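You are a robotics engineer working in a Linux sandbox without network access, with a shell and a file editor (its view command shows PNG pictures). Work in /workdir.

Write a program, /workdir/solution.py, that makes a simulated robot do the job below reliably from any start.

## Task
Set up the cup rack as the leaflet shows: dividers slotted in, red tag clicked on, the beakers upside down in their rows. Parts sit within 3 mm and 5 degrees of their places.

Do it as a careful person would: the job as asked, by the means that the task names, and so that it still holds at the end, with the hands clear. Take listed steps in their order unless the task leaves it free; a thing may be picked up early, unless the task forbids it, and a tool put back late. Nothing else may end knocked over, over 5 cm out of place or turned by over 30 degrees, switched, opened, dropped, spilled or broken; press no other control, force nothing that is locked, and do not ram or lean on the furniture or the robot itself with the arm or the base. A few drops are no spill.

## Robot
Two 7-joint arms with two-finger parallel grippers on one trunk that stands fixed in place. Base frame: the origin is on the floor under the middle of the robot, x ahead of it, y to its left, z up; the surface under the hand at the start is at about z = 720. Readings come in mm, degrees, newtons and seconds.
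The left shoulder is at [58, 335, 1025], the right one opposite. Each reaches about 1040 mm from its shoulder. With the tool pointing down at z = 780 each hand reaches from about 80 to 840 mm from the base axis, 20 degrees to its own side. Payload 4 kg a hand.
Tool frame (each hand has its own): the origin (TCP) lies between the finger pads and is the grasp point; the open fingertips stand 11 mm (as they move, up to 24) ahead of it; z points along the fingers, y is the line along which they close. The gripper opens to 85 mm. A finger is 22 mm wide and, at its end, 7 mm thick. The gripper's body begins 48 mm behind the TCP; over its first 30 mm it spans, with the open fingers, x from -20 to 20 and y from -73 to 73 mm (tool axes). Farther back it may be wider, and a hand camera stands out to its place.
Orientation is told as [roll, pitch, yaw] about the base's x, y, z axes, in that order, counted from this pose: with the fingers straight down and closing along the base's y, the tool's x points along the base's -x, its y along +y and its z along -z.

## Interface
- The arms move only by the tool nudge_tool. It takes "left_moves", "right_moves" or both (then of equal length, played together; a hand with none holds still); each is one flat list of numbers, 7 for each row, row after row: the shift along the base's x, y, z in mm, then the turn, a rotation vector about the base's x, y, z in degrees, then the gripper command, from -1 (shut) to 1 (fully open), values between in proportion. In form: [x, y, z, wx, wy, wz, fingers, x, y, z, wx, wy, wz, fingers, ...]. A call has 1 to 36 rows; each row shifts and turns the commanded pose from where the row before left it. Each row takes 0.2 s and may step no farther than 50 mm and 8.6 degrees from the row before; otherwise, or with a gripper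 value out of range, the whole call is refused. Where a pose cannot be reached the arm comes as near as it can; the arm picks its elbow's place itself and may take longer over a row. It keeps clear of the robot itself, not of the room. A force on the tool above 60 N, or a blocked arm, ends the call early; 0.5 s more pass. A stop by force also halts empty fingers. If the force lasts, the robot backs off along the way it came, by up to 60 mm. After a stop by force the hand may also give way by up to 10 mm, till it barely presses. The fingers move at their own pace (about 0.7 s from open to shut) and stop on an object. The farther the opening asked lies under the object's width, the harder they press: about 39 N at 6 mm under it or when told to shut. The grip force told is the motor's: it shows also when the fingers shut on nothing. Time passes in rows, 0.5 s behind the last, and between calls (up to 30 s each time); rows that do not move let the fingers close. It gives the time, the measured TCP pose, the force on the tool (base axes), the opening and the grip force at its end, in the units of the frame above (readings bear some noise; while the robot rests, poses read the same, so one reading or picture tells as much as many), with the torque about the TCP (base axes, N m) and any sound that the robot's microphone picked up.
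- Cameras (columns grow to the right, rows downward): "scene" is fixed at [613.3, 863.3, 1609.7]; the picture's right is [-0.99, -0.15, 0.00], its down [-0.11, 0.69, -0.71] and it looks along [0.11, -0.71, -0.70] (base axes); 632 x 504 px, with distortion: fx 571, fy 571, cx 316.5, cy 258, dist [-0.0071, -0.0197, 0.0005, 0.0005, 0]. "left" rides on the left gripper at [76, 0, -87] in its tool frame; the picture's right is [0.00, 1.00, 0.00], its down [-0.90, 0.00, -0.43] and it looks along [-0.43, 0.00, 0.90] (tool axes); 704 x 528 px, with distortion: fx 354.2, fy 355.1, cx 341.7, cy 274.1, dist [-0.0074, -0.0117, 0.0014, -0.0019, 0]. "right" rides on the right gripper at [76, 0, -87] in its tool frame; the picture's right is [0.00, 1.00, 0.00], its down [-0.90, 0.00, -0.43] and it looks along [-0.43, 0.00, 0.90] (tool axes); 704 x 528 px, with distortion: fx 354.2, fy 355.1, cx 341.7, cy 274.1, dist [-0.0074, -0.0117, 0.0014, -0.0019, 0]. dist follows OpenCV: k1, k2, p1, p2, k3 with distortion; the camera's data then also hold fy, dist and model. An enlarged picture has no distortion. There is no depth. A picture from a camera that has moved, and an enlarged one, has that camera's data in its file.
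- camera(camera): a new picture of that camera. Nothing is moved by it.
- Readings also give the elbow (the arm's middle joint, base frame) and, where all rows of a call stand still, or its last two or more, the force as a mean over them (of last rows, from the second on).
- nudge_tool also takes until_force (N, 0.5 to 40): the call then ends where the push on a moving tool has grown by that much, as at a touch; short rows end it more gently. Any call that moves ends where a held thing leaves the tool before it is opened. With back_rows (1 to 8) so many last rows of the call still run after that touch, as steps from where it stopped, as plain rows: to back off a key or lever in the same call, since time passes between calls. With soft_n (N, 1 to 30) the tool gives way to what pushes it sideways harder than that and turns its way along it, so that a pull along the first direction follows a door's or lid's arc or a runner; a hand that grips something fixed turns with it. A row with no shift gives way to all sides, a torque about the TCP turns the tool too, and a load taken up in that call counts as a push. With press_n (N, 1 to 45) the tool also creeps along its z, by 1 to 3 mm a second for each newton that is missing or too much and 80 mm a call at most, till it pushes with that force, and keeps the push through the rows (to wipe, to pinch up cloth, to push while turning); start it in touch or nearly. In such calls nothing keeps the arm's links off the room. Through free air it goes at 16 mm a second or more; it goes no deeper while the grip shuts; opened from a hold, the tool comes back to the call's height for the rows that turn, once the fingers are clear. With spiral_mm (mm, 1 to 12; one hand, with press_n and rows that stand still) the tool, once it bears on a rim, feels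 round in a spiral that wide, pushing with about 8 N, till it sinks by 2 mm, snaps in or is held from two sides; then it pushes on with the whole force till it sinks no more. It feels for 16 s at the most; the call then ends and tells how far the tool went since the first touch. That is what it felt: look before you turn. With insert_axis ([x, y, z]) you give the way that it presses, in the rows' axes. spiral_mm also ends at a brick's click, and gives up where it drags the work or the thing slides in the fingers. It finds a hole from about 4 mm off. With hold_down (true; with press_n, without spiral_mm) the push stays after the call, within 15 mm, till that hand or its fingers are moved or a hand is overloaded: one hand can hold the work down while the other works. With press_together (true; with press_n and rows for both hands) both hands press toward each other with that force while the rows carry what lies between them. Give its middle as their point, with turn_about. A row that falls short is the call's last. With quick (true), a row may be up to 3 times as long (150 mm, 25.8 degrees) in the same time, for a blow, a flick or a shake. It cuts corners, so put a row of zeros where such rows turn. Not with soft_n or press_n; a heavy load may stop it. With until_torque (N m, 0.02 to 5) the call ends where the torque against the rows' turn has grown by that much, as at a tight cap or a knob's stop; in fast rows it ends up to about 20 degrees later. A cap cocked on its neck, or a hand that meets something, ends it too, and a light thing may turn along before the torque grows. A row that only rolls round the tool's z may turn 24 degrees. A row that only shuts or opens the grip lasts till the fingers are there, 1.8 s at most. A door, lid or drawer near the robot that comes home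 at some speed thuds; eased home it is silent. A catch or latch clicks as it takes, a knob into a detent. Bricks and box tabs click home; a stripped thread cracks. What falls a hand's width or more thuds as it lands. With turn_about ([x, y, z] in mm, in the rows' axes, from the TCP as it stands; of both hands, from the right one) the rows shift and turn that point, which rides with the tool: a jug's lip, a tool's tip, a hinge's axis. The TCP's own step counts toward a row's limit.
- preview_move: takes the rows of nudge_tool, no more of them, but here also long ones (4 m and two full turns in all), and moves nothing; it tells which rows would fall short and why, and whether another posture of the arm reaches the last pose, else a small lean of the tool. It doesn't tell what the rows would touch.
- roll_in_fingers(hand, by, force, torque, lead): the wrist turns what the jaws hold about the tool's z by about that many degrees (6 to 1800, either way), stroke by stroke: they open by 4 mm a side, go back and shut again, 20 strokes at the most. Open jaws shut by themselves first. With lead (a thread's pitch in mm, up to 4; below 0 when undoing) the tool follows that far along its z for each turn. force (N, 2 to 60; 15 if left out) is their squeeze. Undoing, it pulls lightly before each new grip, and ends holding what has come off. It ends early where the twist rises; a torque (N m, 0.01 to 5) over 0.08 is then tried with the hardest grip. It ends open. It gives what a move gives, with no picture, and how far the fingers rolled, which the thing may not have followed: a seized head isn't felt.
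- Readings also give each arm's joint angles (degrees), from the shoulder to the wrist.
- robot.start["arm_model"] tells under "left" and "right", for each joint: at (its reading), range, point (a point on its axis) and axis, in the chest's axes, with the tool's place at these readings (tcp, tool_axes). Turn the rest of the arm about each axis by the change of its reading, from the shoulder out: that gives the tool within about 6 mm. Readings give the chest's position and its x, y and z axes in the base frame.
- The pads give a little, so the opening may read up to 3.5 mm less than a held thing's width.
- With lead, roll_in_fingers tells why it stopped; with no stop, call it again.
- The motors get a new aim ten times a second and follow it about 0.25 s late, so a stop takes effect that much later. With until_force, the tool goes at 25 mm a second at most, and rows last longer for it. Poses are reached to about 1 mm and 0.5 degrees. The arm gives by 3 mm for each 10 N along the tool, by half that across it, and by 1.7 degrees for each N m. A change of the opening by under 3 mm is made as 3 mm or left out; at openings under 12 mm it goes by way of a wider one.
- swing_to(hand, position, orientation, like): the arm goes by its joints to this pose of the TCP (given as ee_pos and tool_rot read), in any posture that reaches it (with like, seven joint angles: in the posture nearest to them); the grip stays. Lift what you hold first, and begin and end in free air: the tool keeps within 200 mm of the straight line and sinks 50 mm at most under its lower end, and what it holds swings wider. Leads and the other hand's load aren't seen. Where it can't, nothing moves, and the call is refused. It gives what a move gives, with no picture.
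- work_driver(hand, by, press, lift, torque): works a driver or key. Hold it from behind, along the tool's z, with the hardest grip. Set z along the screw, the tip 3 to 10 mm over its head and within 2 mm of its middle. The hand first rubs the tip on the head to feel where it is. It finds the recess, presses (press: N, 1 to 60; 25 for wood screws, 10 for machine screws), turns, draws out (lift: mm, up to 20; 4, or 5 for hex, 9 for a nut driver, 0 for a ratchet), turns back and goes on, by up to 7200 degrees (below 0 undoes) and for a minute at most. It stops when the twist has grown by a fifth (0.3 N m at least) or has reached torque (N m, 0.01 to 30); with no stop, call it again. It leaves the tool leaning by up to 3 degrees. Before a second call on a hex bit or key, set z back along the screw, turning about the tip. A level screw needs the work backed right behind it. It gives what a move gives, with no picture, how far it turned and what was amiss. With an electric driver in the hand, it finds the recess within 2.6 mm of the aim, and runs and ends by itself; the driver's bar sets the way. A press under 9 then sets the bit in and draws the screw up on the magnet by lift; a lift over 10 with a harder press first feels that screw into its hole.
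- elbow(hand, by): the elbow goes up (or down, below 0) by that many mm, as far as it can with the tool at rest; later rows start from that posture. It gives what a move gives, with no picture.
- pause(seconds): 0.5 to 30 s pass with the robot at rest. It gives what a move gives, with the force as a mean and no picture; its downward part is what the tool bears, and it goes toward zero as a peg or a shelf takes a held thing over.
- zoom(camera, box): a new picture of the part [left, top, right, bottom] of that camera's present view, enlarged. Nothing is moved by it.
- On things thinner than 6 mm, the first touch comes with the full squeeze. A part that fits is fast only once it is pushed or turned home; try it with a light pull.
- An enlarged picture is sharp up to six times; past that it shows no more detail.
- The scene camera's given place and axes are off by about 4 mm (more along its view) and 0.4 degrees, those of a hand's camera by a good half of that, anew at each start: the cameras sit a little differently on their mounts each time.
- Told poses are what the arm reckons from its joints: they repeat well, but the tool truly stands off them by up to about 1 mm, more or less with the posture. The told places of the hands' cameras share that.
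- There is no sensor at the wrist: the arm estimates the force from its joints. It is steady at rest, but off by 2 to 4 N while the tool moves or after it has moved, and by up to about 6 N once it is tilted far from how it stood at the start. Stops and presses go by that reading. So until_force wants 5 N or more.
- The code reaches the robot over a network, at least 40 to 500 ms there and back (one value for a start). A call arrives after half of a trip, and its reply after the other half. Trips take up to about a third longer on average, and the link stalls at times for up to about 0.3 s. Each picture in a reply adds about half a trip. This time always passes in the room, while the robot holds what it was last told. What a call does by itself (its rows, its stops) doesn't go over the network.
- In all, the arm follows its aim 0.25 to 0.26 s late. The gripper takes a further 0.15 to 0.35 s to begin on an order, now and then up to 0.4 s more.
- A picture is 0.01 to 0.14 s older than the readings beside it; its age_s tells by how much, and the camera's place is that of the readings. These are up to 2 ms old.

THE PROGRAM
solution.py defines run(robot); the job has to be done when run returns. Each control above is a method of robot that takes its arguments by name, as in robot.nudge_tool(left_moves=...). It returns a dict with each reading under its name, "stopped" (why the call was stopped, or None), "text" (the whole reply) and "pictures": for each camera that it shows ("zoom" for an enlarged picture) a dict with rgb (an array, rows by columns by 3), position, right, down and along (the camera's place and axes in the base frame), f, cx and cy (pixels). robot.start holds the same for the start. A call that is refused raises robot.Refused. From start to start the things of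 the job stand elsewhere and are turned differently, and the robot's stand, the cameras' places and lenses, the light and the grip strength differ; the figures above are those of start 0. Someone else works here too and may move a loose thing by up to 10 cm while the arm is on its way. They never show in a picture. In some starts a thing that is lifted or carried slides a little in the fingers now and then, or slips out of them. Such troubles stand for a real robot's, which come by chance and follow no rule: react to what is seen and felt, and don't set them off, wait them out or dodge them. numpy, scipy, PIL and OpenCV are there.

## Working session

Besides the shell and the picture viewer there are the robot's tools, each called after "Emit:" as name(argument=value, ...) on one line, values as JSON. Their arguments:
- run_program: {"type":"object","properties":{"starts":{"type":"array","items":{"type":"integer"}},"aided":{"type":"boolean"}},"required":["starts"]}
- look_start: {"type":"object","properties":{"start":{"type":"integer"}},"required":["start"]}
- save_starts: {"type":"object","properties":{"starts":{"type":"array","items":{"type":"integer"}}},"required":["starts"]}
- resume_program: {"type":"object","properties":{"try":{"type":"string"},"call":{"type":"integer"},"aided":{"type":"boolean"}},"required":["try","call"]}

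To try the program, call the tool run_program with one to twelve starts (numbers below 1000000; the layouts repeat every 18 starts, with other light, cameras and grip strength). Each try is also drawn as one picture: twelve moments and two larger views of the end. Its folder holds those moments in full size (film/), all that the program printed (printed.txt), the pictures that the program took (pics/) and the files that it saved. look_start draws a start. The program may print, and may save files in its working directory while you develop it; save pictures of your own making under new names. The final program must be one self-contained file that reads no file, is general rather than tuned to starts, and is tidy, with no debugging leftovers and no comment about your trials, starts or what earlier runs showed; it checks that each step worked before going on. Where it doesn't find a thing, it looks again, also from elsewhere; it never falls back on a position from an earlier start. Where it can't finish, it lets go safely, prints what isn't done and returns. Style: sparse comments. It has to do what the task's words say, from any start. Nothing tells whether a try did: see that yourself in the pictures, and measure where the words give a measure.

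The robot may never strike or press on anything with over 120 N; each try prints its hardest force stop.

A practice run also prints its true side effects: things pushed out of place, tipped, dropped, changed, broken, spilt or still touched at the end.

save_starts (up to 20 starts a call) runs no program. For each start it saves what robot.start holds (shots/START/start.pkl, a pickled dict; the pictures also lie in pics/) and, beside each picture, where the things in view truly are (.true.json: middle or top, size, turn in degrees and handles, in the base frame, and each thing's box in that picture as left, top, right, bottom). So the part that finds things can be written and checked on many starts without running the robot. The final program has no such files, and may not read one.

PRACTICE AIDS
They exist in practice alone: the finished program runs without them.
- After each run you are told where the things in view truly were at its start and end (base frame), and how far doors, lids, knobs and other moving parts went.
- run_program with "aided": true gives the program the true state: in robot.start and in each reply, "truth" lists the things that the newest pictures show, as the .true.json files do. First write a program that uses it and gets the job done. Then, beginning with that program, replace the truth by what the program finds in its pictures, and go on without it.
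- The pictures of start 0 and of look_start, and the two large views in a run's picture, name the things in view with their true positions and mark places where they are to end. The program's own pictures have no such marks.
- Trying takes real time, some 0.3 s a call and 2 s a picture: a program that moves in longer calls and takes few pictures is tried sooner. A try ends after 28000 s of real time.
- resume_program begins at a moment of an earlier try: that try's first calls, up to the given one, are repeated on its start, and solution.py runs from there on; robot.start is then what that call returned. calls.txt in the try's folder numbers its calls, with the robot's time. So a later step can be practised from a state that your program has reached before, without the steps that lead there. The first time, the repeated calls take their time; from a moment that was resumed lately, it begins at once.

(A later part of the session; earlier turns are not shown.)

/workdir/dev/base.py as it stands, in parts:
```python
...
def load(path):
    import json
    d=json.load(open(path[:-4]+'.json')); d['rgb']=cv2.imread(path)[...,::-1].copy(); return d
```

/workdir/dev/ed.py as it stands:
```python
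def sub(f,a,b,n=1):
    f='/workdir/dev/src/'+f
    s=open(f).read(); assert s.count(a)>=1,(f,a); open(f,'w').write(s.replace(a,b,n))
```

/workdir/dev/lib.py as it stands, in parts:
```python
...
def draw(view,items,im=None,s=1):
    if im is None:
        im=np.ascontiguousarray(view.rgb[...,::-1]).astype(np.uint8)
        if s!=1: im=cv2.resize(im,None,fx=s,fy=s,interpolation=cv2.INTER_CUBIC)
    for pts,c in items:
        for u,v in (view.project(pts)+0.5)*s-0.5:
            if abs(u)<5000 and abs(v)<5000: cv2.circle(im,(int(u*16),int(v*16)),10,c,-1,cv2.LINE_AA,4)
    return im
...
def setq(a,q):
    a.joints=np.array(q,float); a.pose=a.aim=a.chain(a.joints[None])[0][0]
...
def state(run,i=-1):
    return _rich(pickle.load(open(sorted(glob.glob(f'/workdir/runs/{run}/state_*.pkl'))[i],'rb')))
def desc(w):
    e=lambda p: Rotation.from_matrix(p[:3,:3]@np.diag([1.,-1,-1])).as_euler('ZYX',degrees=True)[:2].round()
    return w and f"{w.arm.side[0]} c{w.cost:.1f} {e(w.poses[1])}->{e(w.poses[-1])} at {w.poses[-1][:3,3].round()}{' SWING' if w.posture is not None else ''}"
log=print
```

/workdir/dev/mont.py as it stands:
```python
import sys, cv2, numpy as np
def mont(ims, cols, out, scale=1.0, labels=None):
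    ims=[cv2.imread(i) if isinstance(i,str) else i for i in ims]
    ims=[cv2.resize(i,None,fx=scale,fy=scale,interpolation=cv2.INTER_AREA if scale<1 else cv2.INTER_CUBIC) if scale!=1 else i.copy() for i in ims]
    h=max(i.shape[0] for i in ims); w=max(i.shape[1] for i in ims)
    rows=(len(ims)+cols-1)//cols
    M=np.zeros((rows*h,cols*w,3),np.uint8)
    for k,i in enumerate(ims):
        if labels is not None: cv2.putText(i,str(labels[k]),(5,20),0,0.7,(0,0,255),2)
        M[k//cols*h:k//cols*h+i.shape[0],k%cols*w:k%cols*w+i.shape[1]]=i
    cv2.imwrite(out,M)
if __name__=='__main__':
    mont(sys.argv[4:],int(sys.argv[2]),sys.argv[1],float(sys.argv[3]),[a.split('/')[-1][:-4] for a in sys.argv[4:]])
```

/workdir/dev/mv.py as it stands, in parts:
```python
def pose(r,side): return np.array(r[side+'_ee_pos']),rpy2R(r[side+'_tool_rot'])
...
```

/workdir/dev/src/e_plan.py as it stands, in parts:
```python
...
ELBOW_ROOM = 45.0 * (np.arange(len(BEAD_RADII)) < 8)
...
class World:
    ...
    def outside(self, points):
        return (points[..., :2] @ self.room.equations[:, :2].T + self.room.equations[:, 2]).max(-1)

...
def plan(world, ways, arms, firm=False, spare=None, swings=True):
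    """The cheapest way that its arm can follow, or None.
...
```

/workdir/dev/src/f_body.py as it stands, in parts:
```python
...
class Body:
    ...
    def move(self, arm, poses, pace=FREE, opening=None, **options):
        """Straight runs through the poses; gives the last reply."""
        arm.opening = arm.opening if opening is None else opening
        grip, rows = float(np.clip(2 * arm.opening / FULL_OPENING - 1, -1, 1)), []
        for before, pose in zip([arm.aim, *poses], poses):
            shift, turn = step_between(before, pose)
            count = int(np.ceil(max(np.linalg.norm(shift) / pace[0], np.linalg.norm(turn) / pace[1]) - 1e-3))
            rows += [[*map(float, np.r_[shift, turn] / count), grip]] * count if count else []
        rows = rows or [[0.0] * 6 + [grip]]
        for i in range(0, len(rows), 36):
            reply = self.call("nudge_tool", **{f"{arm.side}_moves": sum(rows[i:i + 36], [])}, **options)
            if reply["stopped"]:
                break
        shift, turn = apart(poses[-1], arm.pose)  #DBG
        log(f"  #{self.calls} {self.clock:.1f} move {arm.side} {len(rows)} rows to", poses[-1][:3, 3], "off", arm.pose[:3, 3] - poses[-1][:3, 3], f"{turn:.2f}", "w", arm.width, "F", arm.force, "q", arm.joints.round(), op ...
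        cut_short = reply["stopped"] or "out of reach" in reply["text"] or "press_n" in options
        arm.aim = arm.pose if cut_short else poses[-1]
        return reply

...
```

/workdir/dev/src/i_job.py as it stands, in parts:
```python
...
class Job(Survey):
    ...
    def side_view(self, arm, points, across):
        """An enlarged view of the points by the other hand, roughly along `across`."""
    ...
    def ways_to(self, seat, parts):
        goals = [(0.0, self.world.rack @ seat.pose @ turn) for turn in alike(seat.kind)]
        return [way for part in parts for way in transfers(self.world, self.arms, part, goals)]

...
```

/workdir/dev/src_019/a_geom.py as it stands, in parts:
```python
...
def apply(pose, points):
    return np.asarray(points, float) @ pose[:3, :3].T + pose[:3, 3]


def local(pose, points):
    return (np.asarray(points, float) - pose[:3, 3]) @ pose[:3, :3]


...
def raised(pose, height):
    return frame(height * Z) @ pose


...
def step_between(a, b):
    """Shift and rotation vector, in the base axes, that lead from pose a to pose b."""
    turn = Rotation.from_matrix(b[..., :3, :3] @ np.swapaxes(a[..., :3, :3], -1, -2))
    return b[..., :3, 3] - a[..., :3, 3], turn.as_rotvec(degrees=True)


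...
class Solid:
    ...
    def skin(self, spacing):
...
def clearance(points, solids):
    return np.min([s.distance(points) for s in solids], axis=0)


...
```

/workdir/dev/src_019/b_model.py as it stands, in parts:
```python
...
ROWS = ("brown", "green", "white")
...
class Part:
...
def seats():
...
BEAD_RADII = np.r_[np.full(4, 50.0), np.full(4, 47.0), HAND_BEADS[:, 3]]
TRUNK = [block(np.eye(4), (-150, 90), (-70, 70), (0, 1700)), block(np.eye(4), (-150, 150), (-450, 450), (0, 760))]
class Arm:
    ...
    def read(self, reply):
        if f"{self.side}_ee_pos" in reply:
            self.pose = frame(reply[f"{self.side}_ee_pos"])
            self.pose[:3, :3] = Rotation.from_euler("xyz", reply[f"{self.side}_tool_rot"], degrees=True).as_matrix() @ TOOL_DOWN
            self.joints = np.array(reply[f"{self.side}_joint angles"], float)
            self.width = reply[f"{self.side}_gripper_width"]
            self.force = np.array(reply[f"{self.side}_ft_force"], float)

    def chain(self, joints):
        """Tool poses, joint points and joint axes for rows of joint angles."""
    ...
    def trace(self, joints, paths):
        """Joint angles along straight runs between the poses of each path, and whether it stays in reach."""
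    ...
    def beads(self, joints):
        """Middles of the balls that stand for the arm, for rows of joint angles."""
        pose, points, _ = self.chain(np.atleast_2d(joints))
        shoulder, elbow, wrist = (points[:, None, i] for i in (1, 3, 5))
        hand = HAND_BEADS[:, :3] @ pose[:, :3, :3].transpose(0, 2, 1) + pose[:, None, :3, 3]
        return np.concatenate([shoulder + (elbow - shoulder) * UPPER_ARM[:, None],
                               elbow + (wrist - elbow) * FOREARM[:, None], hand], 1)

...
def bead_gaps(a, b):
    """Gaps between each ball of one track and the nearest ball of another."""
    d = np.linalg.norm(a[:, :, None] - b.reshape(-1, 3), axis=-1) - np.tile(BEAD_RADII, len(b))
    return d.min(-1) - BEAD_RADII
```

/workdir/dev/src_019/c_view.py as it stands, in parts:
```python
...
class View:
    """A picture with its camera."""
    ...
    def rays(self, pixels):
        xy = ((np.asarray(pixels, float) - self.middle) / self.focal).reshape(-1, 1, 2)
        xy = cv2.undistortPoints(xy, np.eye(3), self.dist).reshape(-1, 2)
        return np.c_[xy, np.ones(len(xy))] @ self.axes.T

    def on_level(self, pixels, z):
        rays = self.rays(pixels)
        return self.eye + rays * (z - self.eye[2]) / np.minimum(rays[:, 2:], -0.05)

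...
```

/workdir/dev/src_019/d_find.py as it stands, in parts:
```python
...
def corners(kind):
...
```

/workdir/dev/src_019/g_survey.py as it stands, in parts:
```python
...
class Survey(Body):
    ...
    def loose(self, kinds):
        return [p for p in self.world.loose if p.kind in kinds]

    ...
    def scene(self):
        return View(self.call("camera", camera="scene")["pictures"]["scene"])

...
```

View /tmp/m.png

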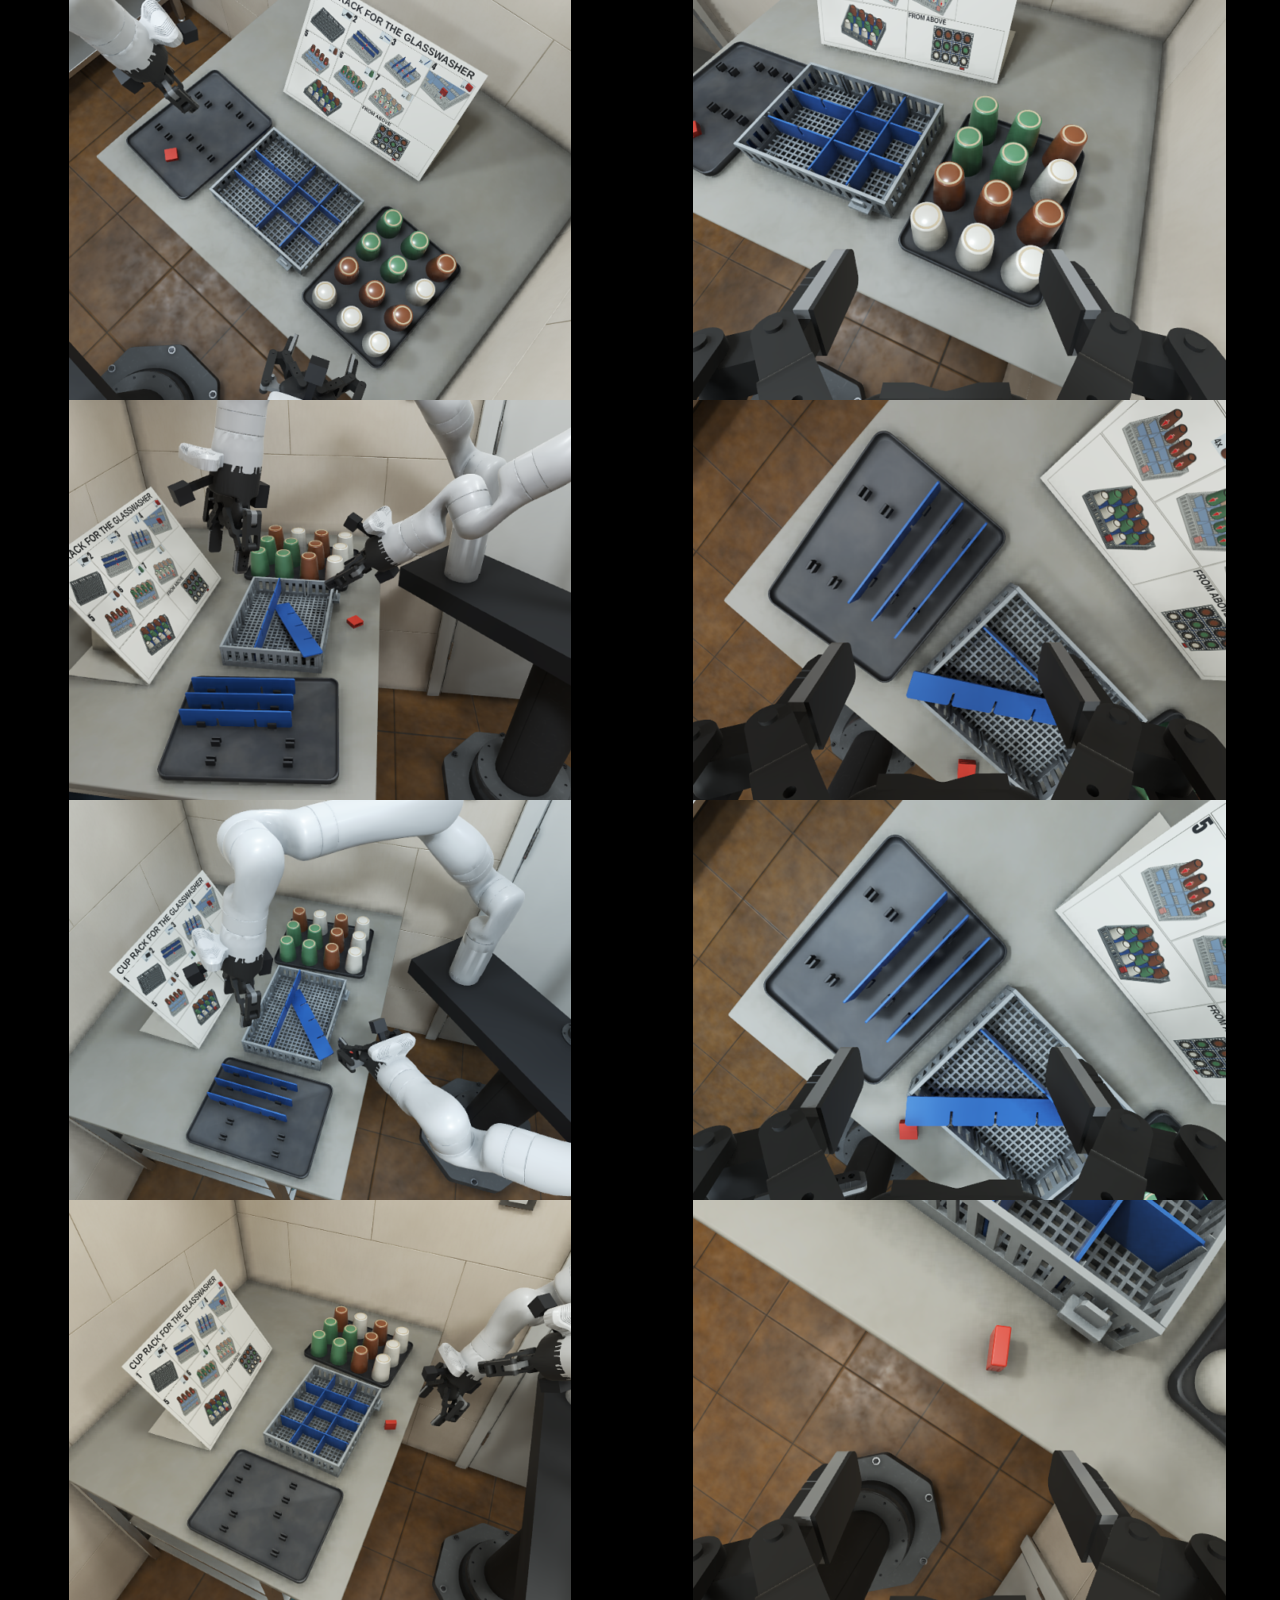

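```bash
cd /workdir; ls runs/020_start12/pics/*.png | sed -n 18,30p; awk '/#76 /,/#90 /' runs/020_start12/log.txt | sed 's/q \[[^]]*\]//' | cut -c1-120; grep "blocked" runs/020_start17/log.txt | grep -o "q \[[^]]*\]"; python3 dev/mont.py /tmp/m.png 2 1.0 $(ls runs/020_start12/pics/*t.png | tail -22 | head -4)
```

```text
runs/020_start12/pics/060_zoom.png
runs/020_start12/pics/064_left.png
runs/020_start12/pics/074_left.png
runs/020_start12/pics/075_zoom.png
runs/020_start12/pics/088_left.png
runs/020_start12/pics/089_zoom.png
runs/020_start12/pics/091_left.png
runs/020_start12/pics/103_left.png
runs/020_start12/pics/106_left.png
runs/020_start12/pics/108_left.png
runs/020_start12/pics/110_left.png
runs/020_start12/pics/113_left.png
runs/020_start12/pics/115_left.png
  #76 145.2 move left 14 rows to [720.1 -16.3 837.7] off [ 8.1 82.8  0.6] 0.76 w 0.0 F [-1.5 -0.3  0.1]   stopped in row
TROUBLE middle short divider: the left hand did not arrive (stopped in row 11 (left hand): the held thing left the tool;
  #77 146.9 move left 1 rows to [728.2  66.5 838.3] off [ 0.   0.  -0.1] 0.16 w 19.9 F [-0.2  0.5  0.1]    
  #78 148.5 move left 3 rows to [728.2  66.5 868.3] off [ 0.1 -0.3  0.2] 0.16 w 19.9 F [-0.9 -0.7 -1.1]    
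  #79 149.7 move left 1 rows to [728.2  66.5 878.3] off [-0.6 -0.2  0. ] 0.16 w 19.9 F [-1.6 -0.5 -0.9]    
  #80 152.0 move left 4 rows to [680.4   8.  986.9] off [-0.6 -0.  -0. ] 0.27 w 85.1 F [-1.8 -1.  -0.2]    
rack [727.2, -16.27, 718.96] ypr [-89.98, 0.15, -0.04]
  #82 154.8 move left 2 rows to [ 681.4    7.9 1045.7] off [-0.4 -0.  -0.2] 0.22 w 85.1 F [-1.2  0.  -0.9]    
noted []
  #84 158.7 move left 7 rows to [ 686.8  280.6 1024.7] off [-0.1  0.1 -0.3] 0.22 w 85.1 F [ 0.5 -0.2  0.3]    
noted [('short', 753, 276, 747)]
  #86 161.8 move left 2 rows to [ 596.8  281.3 1024.7] off [ 0.5  0.4 -0.5] 0.21 w 85.1 F [ 0.  -0.1 -0.7]    
noted []
  #88 164.6 move left 4 rows to [ 686.8  391.5 1024.7] off [ 0.6  0.3 -0. ] 0.12 w 85.1 F [-0.6 -0.5 -1.3]    
noted [('short', 752, 277, 747)]
  #90 168.1 move left 4 rows to [ 776.7  280.1 1024.7] off [-0.3  0.9  0.2] 0.13 w 85.1 F [-0.6  0.2 -1.9]    
q [-50.  46. -46. 112. -61.   6. 115.]
q [-48.  49. -46. 109. -72.  10. 133.]
q [-48.  49. -47. 109. -70.   9. 131.]
q [-48.  48. -43. 110. -69.  11. 127.]
```

View /tmp/m.png

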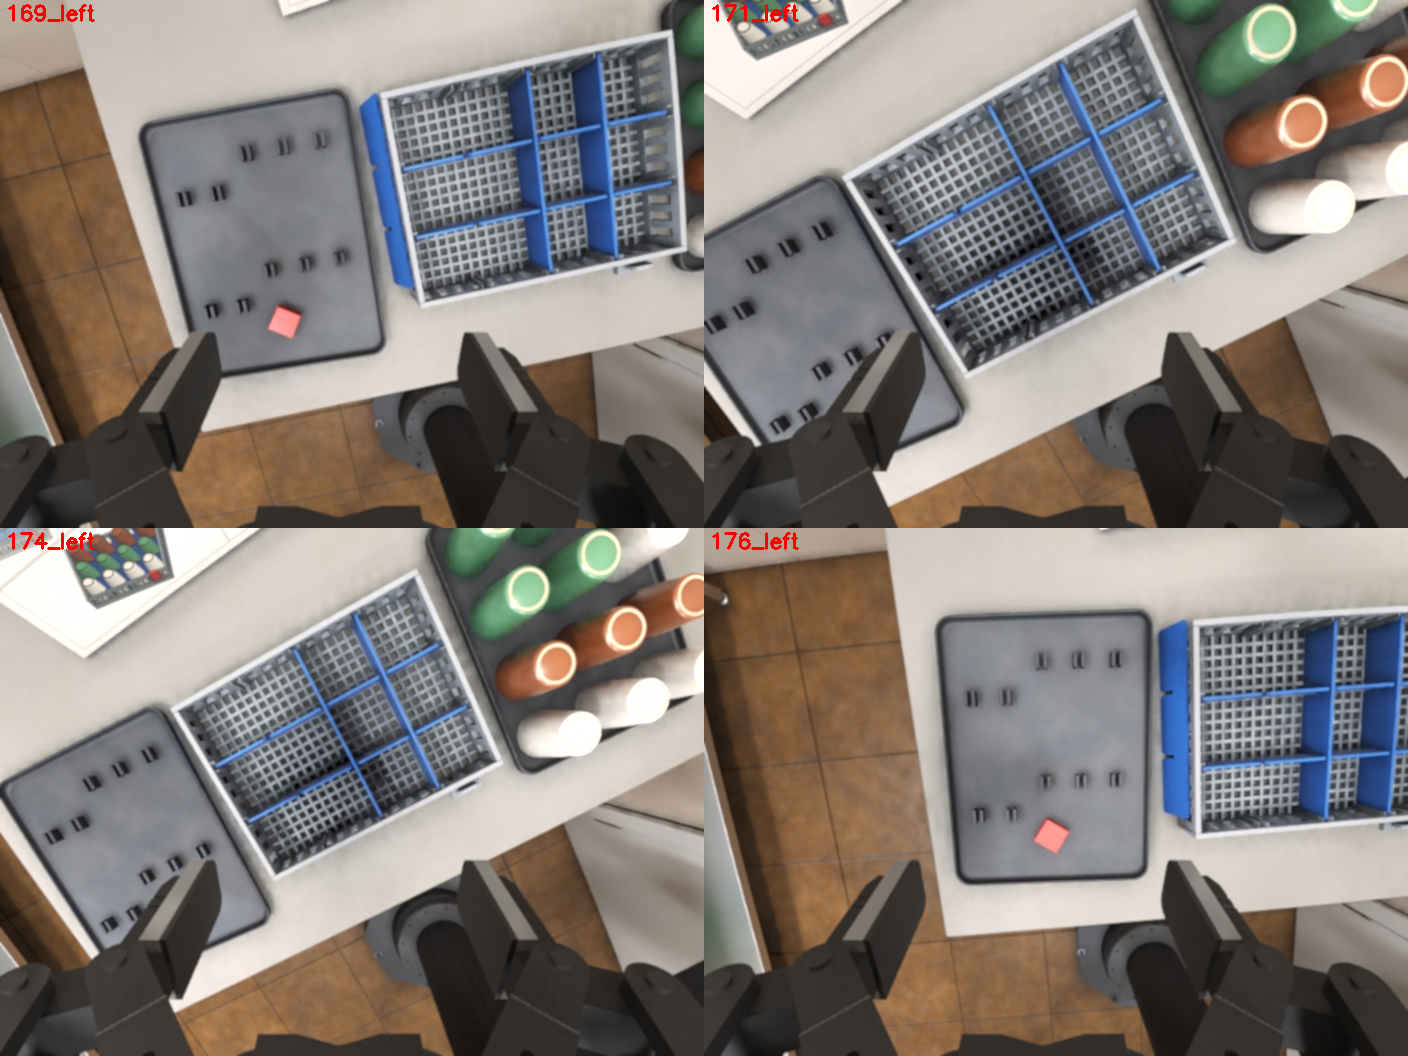

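```bash
cd /workdir; awk '/#62 /,/#70 /' runs/020_start17/log.txt | cut -c1-170; cat >> dev/lib.py <<'E'
import re
def joints_at(job,run,call):
    for l in open(f'/workdir/runs/{run}/log.txt'):
        if l.startswith('  #') and 'q [' in l:
            if int(l[3:].split()[0])>call: break
            setq(job.arms['right' in l[:30]],[float(x) for x in re.search(r'q \[(.*?)\]',l).group(1).split()])
E
cat > dev/t1.py <<'E'
exec(open('/workdir/dev/lib.py').read())
# how the true posture follows from the previous one, against least joint motion
rows=[]
for run in sorted(glob.glob('runs/020_start*')):
    job=state(run[5:],0); last={}
    for l in open(run+'/log.txt'):
        if l.startswith('  swung'): last={}
        if l.startswith('  #') and 'q [' in l:
            side='right' in l[:30]; q=np.array([float(x) for x in re.search(r'q \[(.*?)\]',l).group(1).split()]); n=int(l.split()[4])
            arm=job.arms[side]
            if side in last and n>=4:
                P=arm.chain(np.array([last[side],q]))[0]
                tr,ok=arm.trace(last[side][None],P[None])
                e=arm.beads(np.array([tr[0,-1],q]))[:,3]
                rows.append((np.linalg.norm(e[0]-e[1]),run[9:],l.split()[0],side,n,last[side],tr[0,-1].round(),q))
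            last[side]=q
d=np.array([r[0] for r in rows]); print(len(d),np.percentile(d,[50,75,90,97,100]))
for r in sorted(rows,key=lambda r:-r[0])[:25]: print(round(r[0]),*r[1:])
E
python3 dev/t1.py
```

```text
  #62 130.4 move right 13 rows to [ 410.1 -461.1  920. ] off [-0.9 -0.7 -1.1] 0.20 w 85.3 F [-0.2 -0.4  0.8] q [ 17.  14.  46. 122. -19.  40.  21.]   
  #63 133.1 move left 10 rows to [735.   96.6 847.4] off [-0.1 -0.6  0.3] 0.20 w 20.2 F [0.4 2.8 0.3] q [ 52.  59.  58.  87. -81.  37.  48.]   
take short left cost 6.1 [748.79, 93.75, 747.0] ypr [-11.61, 0.0, 0.0] -> [747.93, 93.88, 747.01] ypr [-11.74, 0.0, -0.0] share 1.00
  #65 134.2 move left 1 rows to [734.2  96.7 804.1] off [ 0.3 -0.4  2.2] 0.37 w 20.2 F [0.8 3.4 0.8] q [ 51.  62.  55.  88. -88.  34.  54.]   
  #66 136.1 move left 6 rows to [734.2  96.7 774.1] off [-0.1 -0.2 -0.2] 0.24 w 20.2 F [2.9 2.7 0.9] q [ 50.  64.  52.  88. -94.  31.  58.] {'until_force': 8}  
  #67 137.4 move left 1 rows to [734.2  96.7 774.1] off [-0.2 -0.7  0.2] 0.11 w 2.9 F [2.5 2.1 0.5] q [ 50.  64.  52.  88. -94.  31.  59.]   
  gripped at 137.4
  #68 138.7 move left 3 rows to [734.2  96.7 789.1] off [ 0.4 -0.1  0.5] 0.24 w 2.9 F [ 1.5  2.1 -0.3] q [ 50.  63.  53.  88. -90.  32.  56.]   
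  #69 142.3 move left 14 rows to [ 715.1 -182.9  834.1] off [ 0.8 -0.2  0.5] 0.30 w 2.9 F [-0.2  2.5 -1.3] q [ 62.  81.  78.  33. -55.  62. -36.]   
  side view (array([ 652.4, -329.8,  877.1]), np.float64(5.2)) now False 4.4
  #70 145.5 move right 9 rows to [ 652.4 -329.8  877.1] off [-19.8 -12.2   9.2] 6.12 w 85.3 F [-0.4 -1.  -1.6] q [-50.  46. -46. 112. -61.   6. 115.]  stopped in row 9 (r
826 [  1.2   2.6   4.5  44.5 267.4]
267 start22 #138 False 36 [ 1. 49.  0. 86. -1. 44. -1.] [  48.   51.   50.   80.  -40.   67. -173.] [ -0.  52. -44.  78.  37.  65. 132.]
201 start19 #315 False 10 [-57. -14. -43. 125. -42.  26.  44.] [-29. -21. -51. 125. -57.  36.  57.] [ -91.   13. -140.  125.   26.   21.  -22.]
200 start19 #413 False 10 [-57. -14. -42. 125. -43.  27.  45.] [-31. -20. -51. 125. -57.  36.  59.] [ -90.   13. -138.  125.   25.   21.  -20.]
194 start19 #366 False 10 [-56. -14. -42. 125. -42.  26.  43.] [-29. -20. -50. 125. -56.  35.  57.] [ -92.   13. -140.  125.   25.   21.  -20.]
192 start17 #115 True 11 [ 21.  22.  57. 102. -25.  57.  25.] [-12.  39.   9. 110. -95.  44. 140.] [-48.  49. -46. 109. -71.   9. 131.]
189 start19 #263 False 10 [-56. -14. -42. 125. -42.  26.  42.] [-30. -20. -52. 125. -55.  34.  55.] [ -93.   12. -141.  125.   26.   21.  -22.]
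185 start17 #92 True 11 [ 20.  22.  56. 102. -25.  57.  25.] [-13.  39.   9. 110. -95.  46. 140.] [-48.  49. -44. 109. -72.  12. 132.]
179 start17 #139 True 11 [ 20.  22.  56. 102. -25.  57.  25.] [-14.  39.   9. 111. -93.  44. 137.] [-48.  48. -43. 110. -69.  11. 127.]
155 start25 #45 False 11 [49. -3. 20. 91.  1. 82. -0.] [ 27.  58.  -5.  78. -82.  54. 128.] [  6.  69. -49.  77. -35.  29. 106.]
150 start17 #70 True 9 [ 17.  14.  46. 122. -19.  40.  21.] [-22.  36.  -3. 113. -91.  33. 134.] [-50.  46. -46. 112. -61.   6. 115.]
139 start17 #234 True 28 [  15.   50.    3.  117. -116.   36.  160.] [  8.  38. -14. 130. -31. -39. 199.] [ 39.  39.  28. 131.   1. -32. 156.]
126 start14 #39 True 10 [-13.  17.  -2. 100.   0.  53.   1.] [  69.   34.    3.  107.   68.   55. -130.] [  96.   40.   44.  108.   44.   36. -112.]
125 start13 #37 True 10 [ -8.  17.   4. 100.  -2.  53.   2.] [  72.   32.    2.  107.   60.   61. -132.] [ 100.   38.   44.  108.   37.   44. -113.]
103 start19 #130 False 28 [  1.  56. -31. 112.  26. -14.  24.] [ 64.  45.  16. 104.  90.  24.  46.] [ 44.  46. -14. 103.  98.  43.  48.]
101 start16 #168 False 26 [61. 55.  5. 78. 68. 40. 68.] [-35.  22. -45. 101. 200. -54. 162.] [  6.  16.  10. 102.  -5.  52.   5.]
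95 start8 #16 True 9 [ 3. 46. -8. 41.  6. 79. -2.] [  78.   19.   19.  118.   73.   41. -118.] [ 106.   26.   58.  119.   56.   25. -104.]
87 start22 #152 False 36 [ 42.  49.  10. 124. -32. -32.  -4.] [  36.   52.  -27.   95.  -81.  -54. -127.] [  51.   48.   -3.   96.  -91.  -38. -128.]
80 start18 #129 False 28 [ -7.  59. -36. 110.  14. -10.  40.] [71. 51. 29. 98. 68. 17. 60.] [57. 48.  7. 97. 85. 31. 52.]
54 start9 #119 True 7 [-11.  42.  -3. 104. -84.  41. 134.] [ 39.  37.  38.  74. -27.  63.  19.] [ 47.  42.  57.  74. -41.  69.  28.]
53 start17 #62 True 13 [ 63.  43.   9. 131. -49. -55.   1.] [ 32.  19.  67. 122. -31.  44.  34.] [ 17.  14.  46. 122. -19.  40.  21.]
52 start18 #16 True 10 [ 7. 49. -8. 35.  7. 82. -2.] [  89.   17.   38.  121.   81.   15. -109.] [103.  22.  59. 121.  63.   6. -93.]
51 start19 #419 True 11 [-60. -15. -44. 125. -46.  27.  46.] [-127.  -32. -154.  119.  -68.   15.   63.] [-116.  -36. -138.  119.  -77.   24.   70.]
50 start16 #147 False 30 [ -4.  48.  -6. 133.  33. -40.   7.] [68. 56. 20. 77. 50. 32. 78.] [60. 55.  4. 77. 66. 40. 70.]
48 start8 #126 True 10 [  4.  45.   1.  97. -90.  37. 127.] [ 26.  20.  50. 103. -22.  56.  22.] [ 36.  25.  66. 103. -31.  60.  31.]
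47 start9 #51 True 10 [ 68.  34.  25. 133. -41. -29.  -1.] [ 24.  16.  56. 122. -24.  42.  26.] [  4.  12.  30. 121. -12.  39.  13.]
```

```bash
cd /workdir; cat > dev/t1.py <<'E'
exec(open('/workdir/dev/lib.py').read())
job=state('020_start17',2); w=job.world; joints_at(job,'020_start17',69)
arm,other=job.arms
part=Part('short',raised(w.rack@w.seats[2].pose,58))
def enter(way,opening=None):
    tr,ok=other.trace(other.joints[None],np.array([[other.aim,*way.lead,*way.poses]]))
    b=other.beads(tr[0]); print([p[:3,3].round() for p in way.lead])
    for q,bb in zip(tr[0],b): print(q.round(),bb[3].round(),round((w.outside(bb)+BEAD_RADII+ELBOW_ROOM).max()), round(bead_gaps(bb[None],arm.now).min()), round((clearance(bb,TRUNK)-BEAD_RADII).min()))
job.enter=enter
job.side_view(arm,apply(part.pose,corners('short')),arm.pose[:3,1])
bb=other.beads(np.array([-50,46,-46,112,-61,6,115.]))[0]; print(bb[3],(w.outside(bb)+BEAD_RADII+ELBOW_ROOM).round())
print(other.limits.T)
E
python3 dev/t1.py
```

```text
  side view (array([ 651.7, -330.5,  876.9]), np.float64(5.3)) now False 4.4
[array([ 407., -456.,  919.]), array([ 407., -456.,  919.]), array([ 652., -331.,  877.])]
[ 17.  14.  46. 122. -19.  40.  21.] [ 164. -306. 1432.] 1 191 197
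[ 17.  14.  46. 122. -19.  40.  21.] [ 164. -306. 1432.] 1 191 197
[ 17.  14.  46. 122. -19.  40.  21.] [ 164. -306. 1432.] 1 191 197
[ 13.  15.  40. 123. -27.  35.  33.] [ 169. -313. 1431.] -3 171 204
[  6.  16.  32. 123. -38.  31.  48.] [ 180. -323. 1428.] -5 152 211
[ -2.  18.  23. 123. -51.  28.  66.] [ 194. -340. 1424.] -5 136 217
[-10.  21.  13. 123. -65.  26.  86.] [ 211. -361. 1416.] -3 123 225
[-16.  25.   5. 121. -78.  27. 105.] [ 232. -384. 1405.] -1 113 234
[-20.  30.   1. 118. -86.  30. 120.] [ 256. -406. 1389.] 2 97 242
[-21.  35.  -2. 115. -91.  34. 132.] [ 283. -423. 1369.] 5 74 249
[-22.  40.  -3. 110. -92.  39. 139.] [ 310. -438. 1346.] 12 48 256
[-22.  40.  -3. 110. -92.  39. 139.] [ 310. -438. 1346.] 12 48 256
[ 246.8 -564.  1320.4] [  36.   79.  114.  149.  110.   74.   38.    2. -228. -162. -216. -139. -216. -152. -186. -114.  -80.]
[[-175. -126. -175.    2. -175. -117. -175.]
 [ 175.  126.  175.  145.  175.  117.  175.]]
```

```bash
cd /workdir; python3 - <<'E'
exec(open('dev/ed.py').read())
sub('f_body.py','''        for before, pose in zip([arm.aim, *poses], poses):
            shift, turn = step_between(before, pose)
            count = int(np.ceil(max(np.linalg.norm(shift) / pace[0], np.linalg.norm(turn) / pace[1]) - 1e-3))
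''','''        track = arm.joints[None, None]
        for before, pose in zip([arm.aim, *poses], poses):
            shift, turn = step_between(before, pose)
            count = max(np.linalg.norm(shift) / pace[0], np.linalg.norm(turn) / pace[1])
            # A joint that can't keep up would make the elbow swing out.
            track, _ = arm.trace(track[:, -1], np.array([[before, pose]]))
            steps = abs(np.diff(track[0], axis=0))
            count = int(np.ceil(np.clip(steps.max() * len(steps) / JOINT_STEP, count, 4 * count) - 1e-3))
''')
sub('f_body.py','(5, 2)\n','(5, 2)\nJOINT_STEP = 8.0\n')
E
grep -v "^  #" runs/020_start14/log.txt | sed -n 3,6p | cut -c1-250; grep -v "^  #" runs/020_start14/log.txt | sed -n 24,30p | cut -c1-250; cat > dev/t1.py <<'E'
exec(open('/workdir/dev/lib.py').read())
job=state('020_start14'); w=job.world
print([(p.kind,p.place) for p in w.loose if p.kind not in ROWS],[a.joints for a in job.arms])
ways=job.ways_to(w.seats[2],job.loose(['short'])); print(len(ways),desc(plan(w,ways,job.arms)))
E
python3 dev/t1.py
```

```text
noted [('brown', 692, -433, 762), ('brown', 693, -358, 765), ('brown', 694, -284, 766), ('brown', 839, -433, 764), ('green', 766, -359, 762), ('green', 766, -285, 763), ('green', 839, -358, 765), ('green', 839, -284, 764), ('white', 619, -433, 762), 
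noted [('brown', 693, -431, 765), ('brown', 693, -357, 766), ('brown', 693, -284, 765), ('brown', 839, -431, 765), ('green', 766, -357, 765), ('green', 766, -283, 763), ('green', 839, -357, 765), ('green', 839, -283, 764), ('white', 620, -432, 761), 
noted [('long', 727, 270, 747), ('long', 727, 308, 747), ('short', 762, 191, 747), ('short', 762, 230, 747), ('short', 762, 151, 747)]
rack [724.68, -55.52, 719.1] ypr [-90.66, 0.01, 0.56]
  held [1.57, -1.52, -1.94] ypr [-0.2, -0.3, 0.49] share 0.98
  height -0.13280559704583084
  rack [721.49, -53.62, 718.4] ypr [-90.72, 0.04, 0.25] share 0.88
  rack [722.98, -57.07, 721.55] ypr [-90.73, -0.31, 0.38] share 0.79
seated front long divider [0.21, 0.16, 0.02] ypr [0.02, -0.04, 0.46] share 0.71
CHECKPOINT 51
TROUBLE right short divider: no arm can get at it
[('short', array([761.9, 190.8, 747. ])), ('short', array([761.9, 229.9, 747. ])), ('short', array([762.4, 150.9, 747. ]))] [array([ 19.2,  67.6, -24.8,  33.1,   9.7,  74.2,  60.8]), array([  95.6,   40. ,   44.2,  107.7,   43.8,   35.7, -112.3])]
30 l c4.7 [  0. -25.]->[ -1. -25.] at [ 710. -123.  777.]
```

```bash
cd /workdir; python3 - <<'E'
exec(open('/workdir/dev/lib.py').read())
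ims=[]
for k in (14,9,16,4):
    v=View(load(glob.glob(f'shots/{k}/pics/*scene.png')[0]))
    items=[(s.skin(25)[ (abs(abs(local(s.pose,s.skin(25)))-s.half)<1e-3).sum(1)>=2],(0,255,255)) for s in TRUNK]
    ims.append(draw(v,items))
cv2.imwrite('/tmp/m.png',np.vstack([np.hstack(ims[:2]),np.hstack(ims[2:])]))
E
```

```text
(no output)
```

View /tmp/m.png

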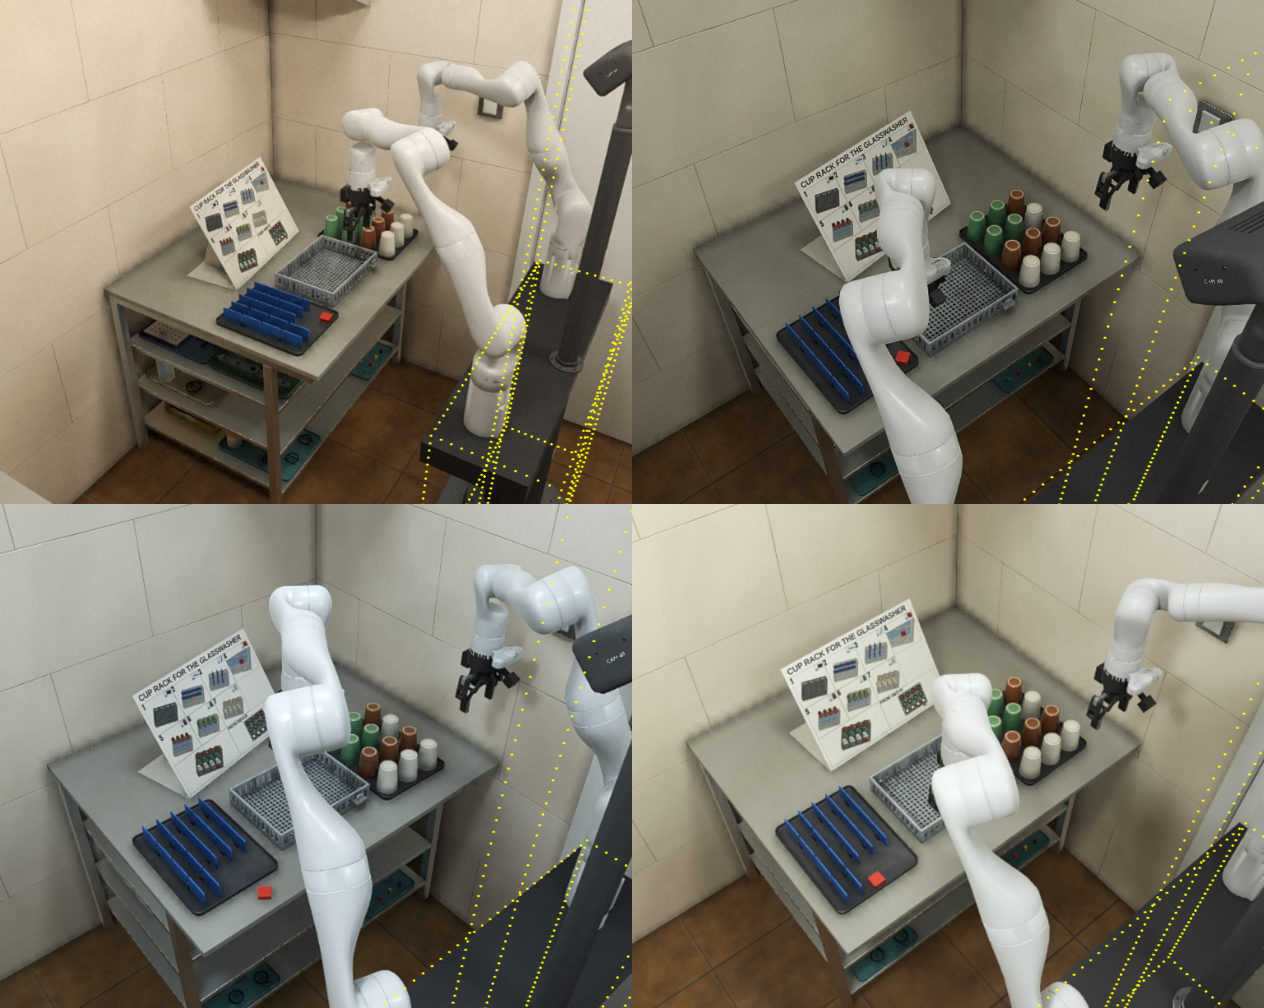

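```bash
cd /workdir; python3 - <<'E'
exec(open('/workdir/dev/lib.py').read())
def y0(k,px):
    v=View(load(glob.glob(f'shots/{k}/pics/*scene.png')[0])); r=v.rays(px); return v.eye+r*(-v.eye[1]/r[:,1:2])
print(y0(14,[(566,358),(556,340),(579,345),(613,130),(631,135),(585,72),(600,95),(628,45)]))
print(y0(9,[(1175-632,250),(1200-632,300),(1180-632,490),(1220-632,490),(1225-632,330)]))
print(y0(16,[(577,635-504),(600,692-504)]))
v=View(load(glob.glob(f'shots/14/pics/*scene.png')[0])); print(v.on_level([(421,443),(478,456),(530,263),(612,283)],740))
E
```

```text
[[ -48.6    0.   754.7]
 [ -13.3    0.   801.5]
 [ -71.9    0.   809.1]
 [ -28.7    0.  1395.6]
 [ -67.1    0.  1392. ]
 [  54.5    0.  1511.1]
 [  13.9    0.  1467.1]
 [ -18.8    0.  1579.2]]
[[  69.2    0.  1466. ]
 [  16.6    0.  1419.6]
 [ -70.1    0.  1036.1]
 [-118.     0.  1116.6]
 [ -26.2    0.  1402.6]]
[[  79.5    0.  1487.9]
 [  29.     0.  1428.4]]
[[ 165.5  465.4  740. ]
 [  38.1  433.9  740. ]
 [ 178.1 -446.9  740. ]
 [ -79.1 -464.8  740. ]]
```

```bash
cd /workdir; awk '/take tag/{n++} n>=1' runs/020_start19/log.txt | sed 's/q \[[^]]*\]//' | grep -n "" | sed -n 1,62p | grep -v "rack \[" | cut -c1-175 | tail -42; ls runs/020_start19/fit_1[2-5]*
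```

```text
17:effort 6.351067392856373
18:  #123 211.1 move right 7 rows to [ 508.  -334.8  980. ] off [0.6 1.2 0.6] 0.22 w 85.1 F [0.1 2.  1.2]    
19:  #124 215.0 move left 12 rows to [534.8  -7.8 846.6] off [-0.1  1.2 -0.1] 0.13 w 39.2 F [ 0.8  0.4 -0.4]    
20:take tag left cost 6.4 [541.04, -21.27, 725.99] ypr [-155.32, 0.0, 90.0] -> [542.76, -22.97, 726.02] ypr [-153.66, 0.0, 90.0] share 0.99
21:  #126 217.2 move left 2 rows to [536.2  -9.6 776.7] off [-0.2 -0.1  0.4] 0.36 w 39.2 F [ 1.2 -0.8 -2.3]    
22:  #127 219.2 move left 6 rows to [536.2  -9.6 746.7] off [-1.  -0.7  0.5] 0.43 w 39.2 F [ 0.5 -0.2 -1.3]  {'until_force': 8}  
23:  #128 220.7 move left 1 rows to [536.2  -9.6 746.7] off [ 0.  -0.1  0.7] 0.15 w 30.1 F [ 1.  -0.5 -1.7]    
24:  gripped at 220.7
25:  #129 222.0 move left 3 rows to [536.2  -9.6 761.7] off [ 0.  -0.1  0.7] 0.19 w 30.1 F [ 1.6 -0.6 -1.7]    
26:  #130 228.5 move left 28 rows to [567.1 -53.  846.4] off [-1.5 -0.2 -0.9] 0.33 w 30.1 F [ 0.6 -0.1 -0.2]    
27:  side view None now False 7.6
30:  held [-0.1, -5.33, 0.02] ypr [0.04, -0.04, -1.0] share 1.00
31:  #133 231.5 move left 3 rows to [560.3 -51.8 808.1] off [-1.7 -0.  -0.6] 0.45 w 30.1 F [ 0.4 -1.3 -0.7]    
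32:  #134 232.4 move left 1 rows to [561.6 -51.7 808.1] off [-1.1 -0.5 -0.2] 0.28 w 30.1 F [-0.4 -1.3 -0.7]    
33:  #135 234.1 move left 6 rows to [561.6 -51.7 781.1] off [-0.4 -0.6 17. ] 0.37 w 30.1 F [ 0.6 -2.1 -0.8]  {'until_force': 8} stopped in row 5 (left hand): the force on the 
34:  #136 240.7 move left 1 rows to [561.2 -52.3 798.1] off [ -5.9  -0.6 -15.7] 1.51 w 30.1 F [ 2.6 -0.9  0.1]  {'press_n': 12, 'spiral_mm': 3, 'insert_axis': [0.0, 0.0, -1.0]
35:  height -0.6985859976396114
36:  #137 241.8 move left 2 rows to [555.3 -52.9 779.4] off [ 0.4 -0.2  2.9] 0.32 w 30.1 F [ 1.2 -0.3  4.1]    
37:  #138 243.2 move left 3 rows to [555.1 -52.8 776.4] off [ 0.8 -0.5  5.7] 0.61 w 30.1 F [ 0.9 -0.3  7.3]    
38:  #139 244.5 move left 3 rows to [554.8 -52.7 773.4] off [ 1.  -0.7  8.6] 1.02 w 30.1 F [ 0.2  1.6 11.2]    
39:  #140 245.8 move left 3 rows to [554.5 -52.3 770.4] off [ 1.3 -1.2 11.5] 1.33 w 30.1 F [-1.3  2.9 15.6]    
40:  #141 247.2 move left 3 rows to [553.9 -51.8 767.4] off [ 1.8 -1.8 14.3] 1.63 w 30.1 F [-2.1  2.8 19.6]    
41:  #142 248.5 move left 3 rows to [553.2 -51.2 764.4] off [ 2.4 -2.4 17.2] 1.91 w 30.1 F [-2.3  2.2 22.9]    
42:  #143 249.8 move left 3 rows to [552.4 -50.8 761.4] off [ 3.  -2.9 19.7] 2.32 w 30.1 F [-2.6  2.  26.7]    
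43:  #144 251.1 move left 3 rows to [551.7 -50.3 758.4] off [ 3.7 -3.5 22.6] 2.63 w 30.1 F [-2.7  3.1 29.6]    
44:  #145 252.5 move left 3 rows to [550.9 -49.7 755.4] off [ 4.4 -4.1 25.3] 2.98 w 30.1 F [-3.2  3.3 33.5]    
45:  #146 253.8 move left 3 rows to [550.  -49.1 752.4] off [-0.1 -4.9 15.9] 2.15 w 30.1 F [-6.8  2.7 22. ]    
46:  #147 255.3 move left 4 rows to [549.9 -54.  768.3] off [ 0.5 -0.1  0.8] 0.21 w 30.1 F [1.6 1.6 1.7]    
47:  #148 258.4 move left 8 rows to [549.9 -54.  846.4] off [ 0.6  0.9 -1.1] 0.00 w 30.1 F [ 2.7  0.  -1.5]    
48:  side view None now False 4.6
51:  held [-0.48, 2.06, 6.83] ypr [0.01, -0.25, 1.0] share 0.52
52:  #151 261.4 move left 3 rows to [562.9 -52.1 800.9] off [ 0.4 -0.2 -1. ] 0.25 w 30.1 F [ 1.1 -0.5 -1.4]    
53:  #152 263.2 move left 6 rows to [562.9 -52.1 773.9] off [ 0.2 -0.1 14.1] 0.16 w 30.1 F [ 0.3  0.6 -1.7]  {'until_force': 8} stopped in row 6 (left hand): the force on the 
54:  #153 272.4 move left 1 rows to [563.1 -52.2 788. ] off [-4.4 -3.1 -5.4] 2.98 w 30.1 F [ 1.5  0.8 -2.5]  {'press_n': 12, 'spiral_mm': 3, 'insert_axis': [0.0, 0.0, -1.0]} s
55:  height 6.714330542253606
56:  #154 273.5 move left 2 rows to [558.7 -55.3 779.6] off [ 0.1 -0.1  2.8] 0.41 w 30.1 F [-0.5  1.8  1.8]    
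57:  #155 274.8 move left 3 rows to [558.4 -55.1 776.6] off [ 0.4 -0.2  5.6] 0.83 w 30.1 F [-2.3  2.9  6.4]    
58:  #156 276.1 move left 3 rows to [557.8 -54.8 773.6] off [ 1.3 -0.3  8.2] 1.23 w 30.1 F [-3.   2.9 10.2]    
59:  #157 277.5 move left 3 rows to [557.2 -54.5 770.6] off [ 1.8 -0.7 11. ] 1.52 w 30.1 F [-3.1  3.6 12.8]    
60:  #158 278.8 move left 3 rows to [556.5 -54.1 767.6] off [ 2.5 -1.2 13.8] 1.84 w 30.1 F [-3.4  3.1 16.1]    
61:  #159 280.1 move left 3 rows to [555.7 -53.8 764.6] off [ 3.1 -1.8 16. ] 1.94 w 30.1 F [-4.   4.5 19.1]    
62:  #160 281.5 move left 3 rows to [554.9 -53.2 761.6] off [ 2.5 -1.2  8.6] 1.01 w 30.1 F [-1.4  4.4 11.1]    
runs/020_start19/fit_122.jpg
runs/020_start19/fit_125.jpg
runs/020_start19/fit_131.jpg
runs/020_start19/fit_132.jpg
runs/020_start19/fit_149.jpg
runs/020_start19/fit_150.jpg
```

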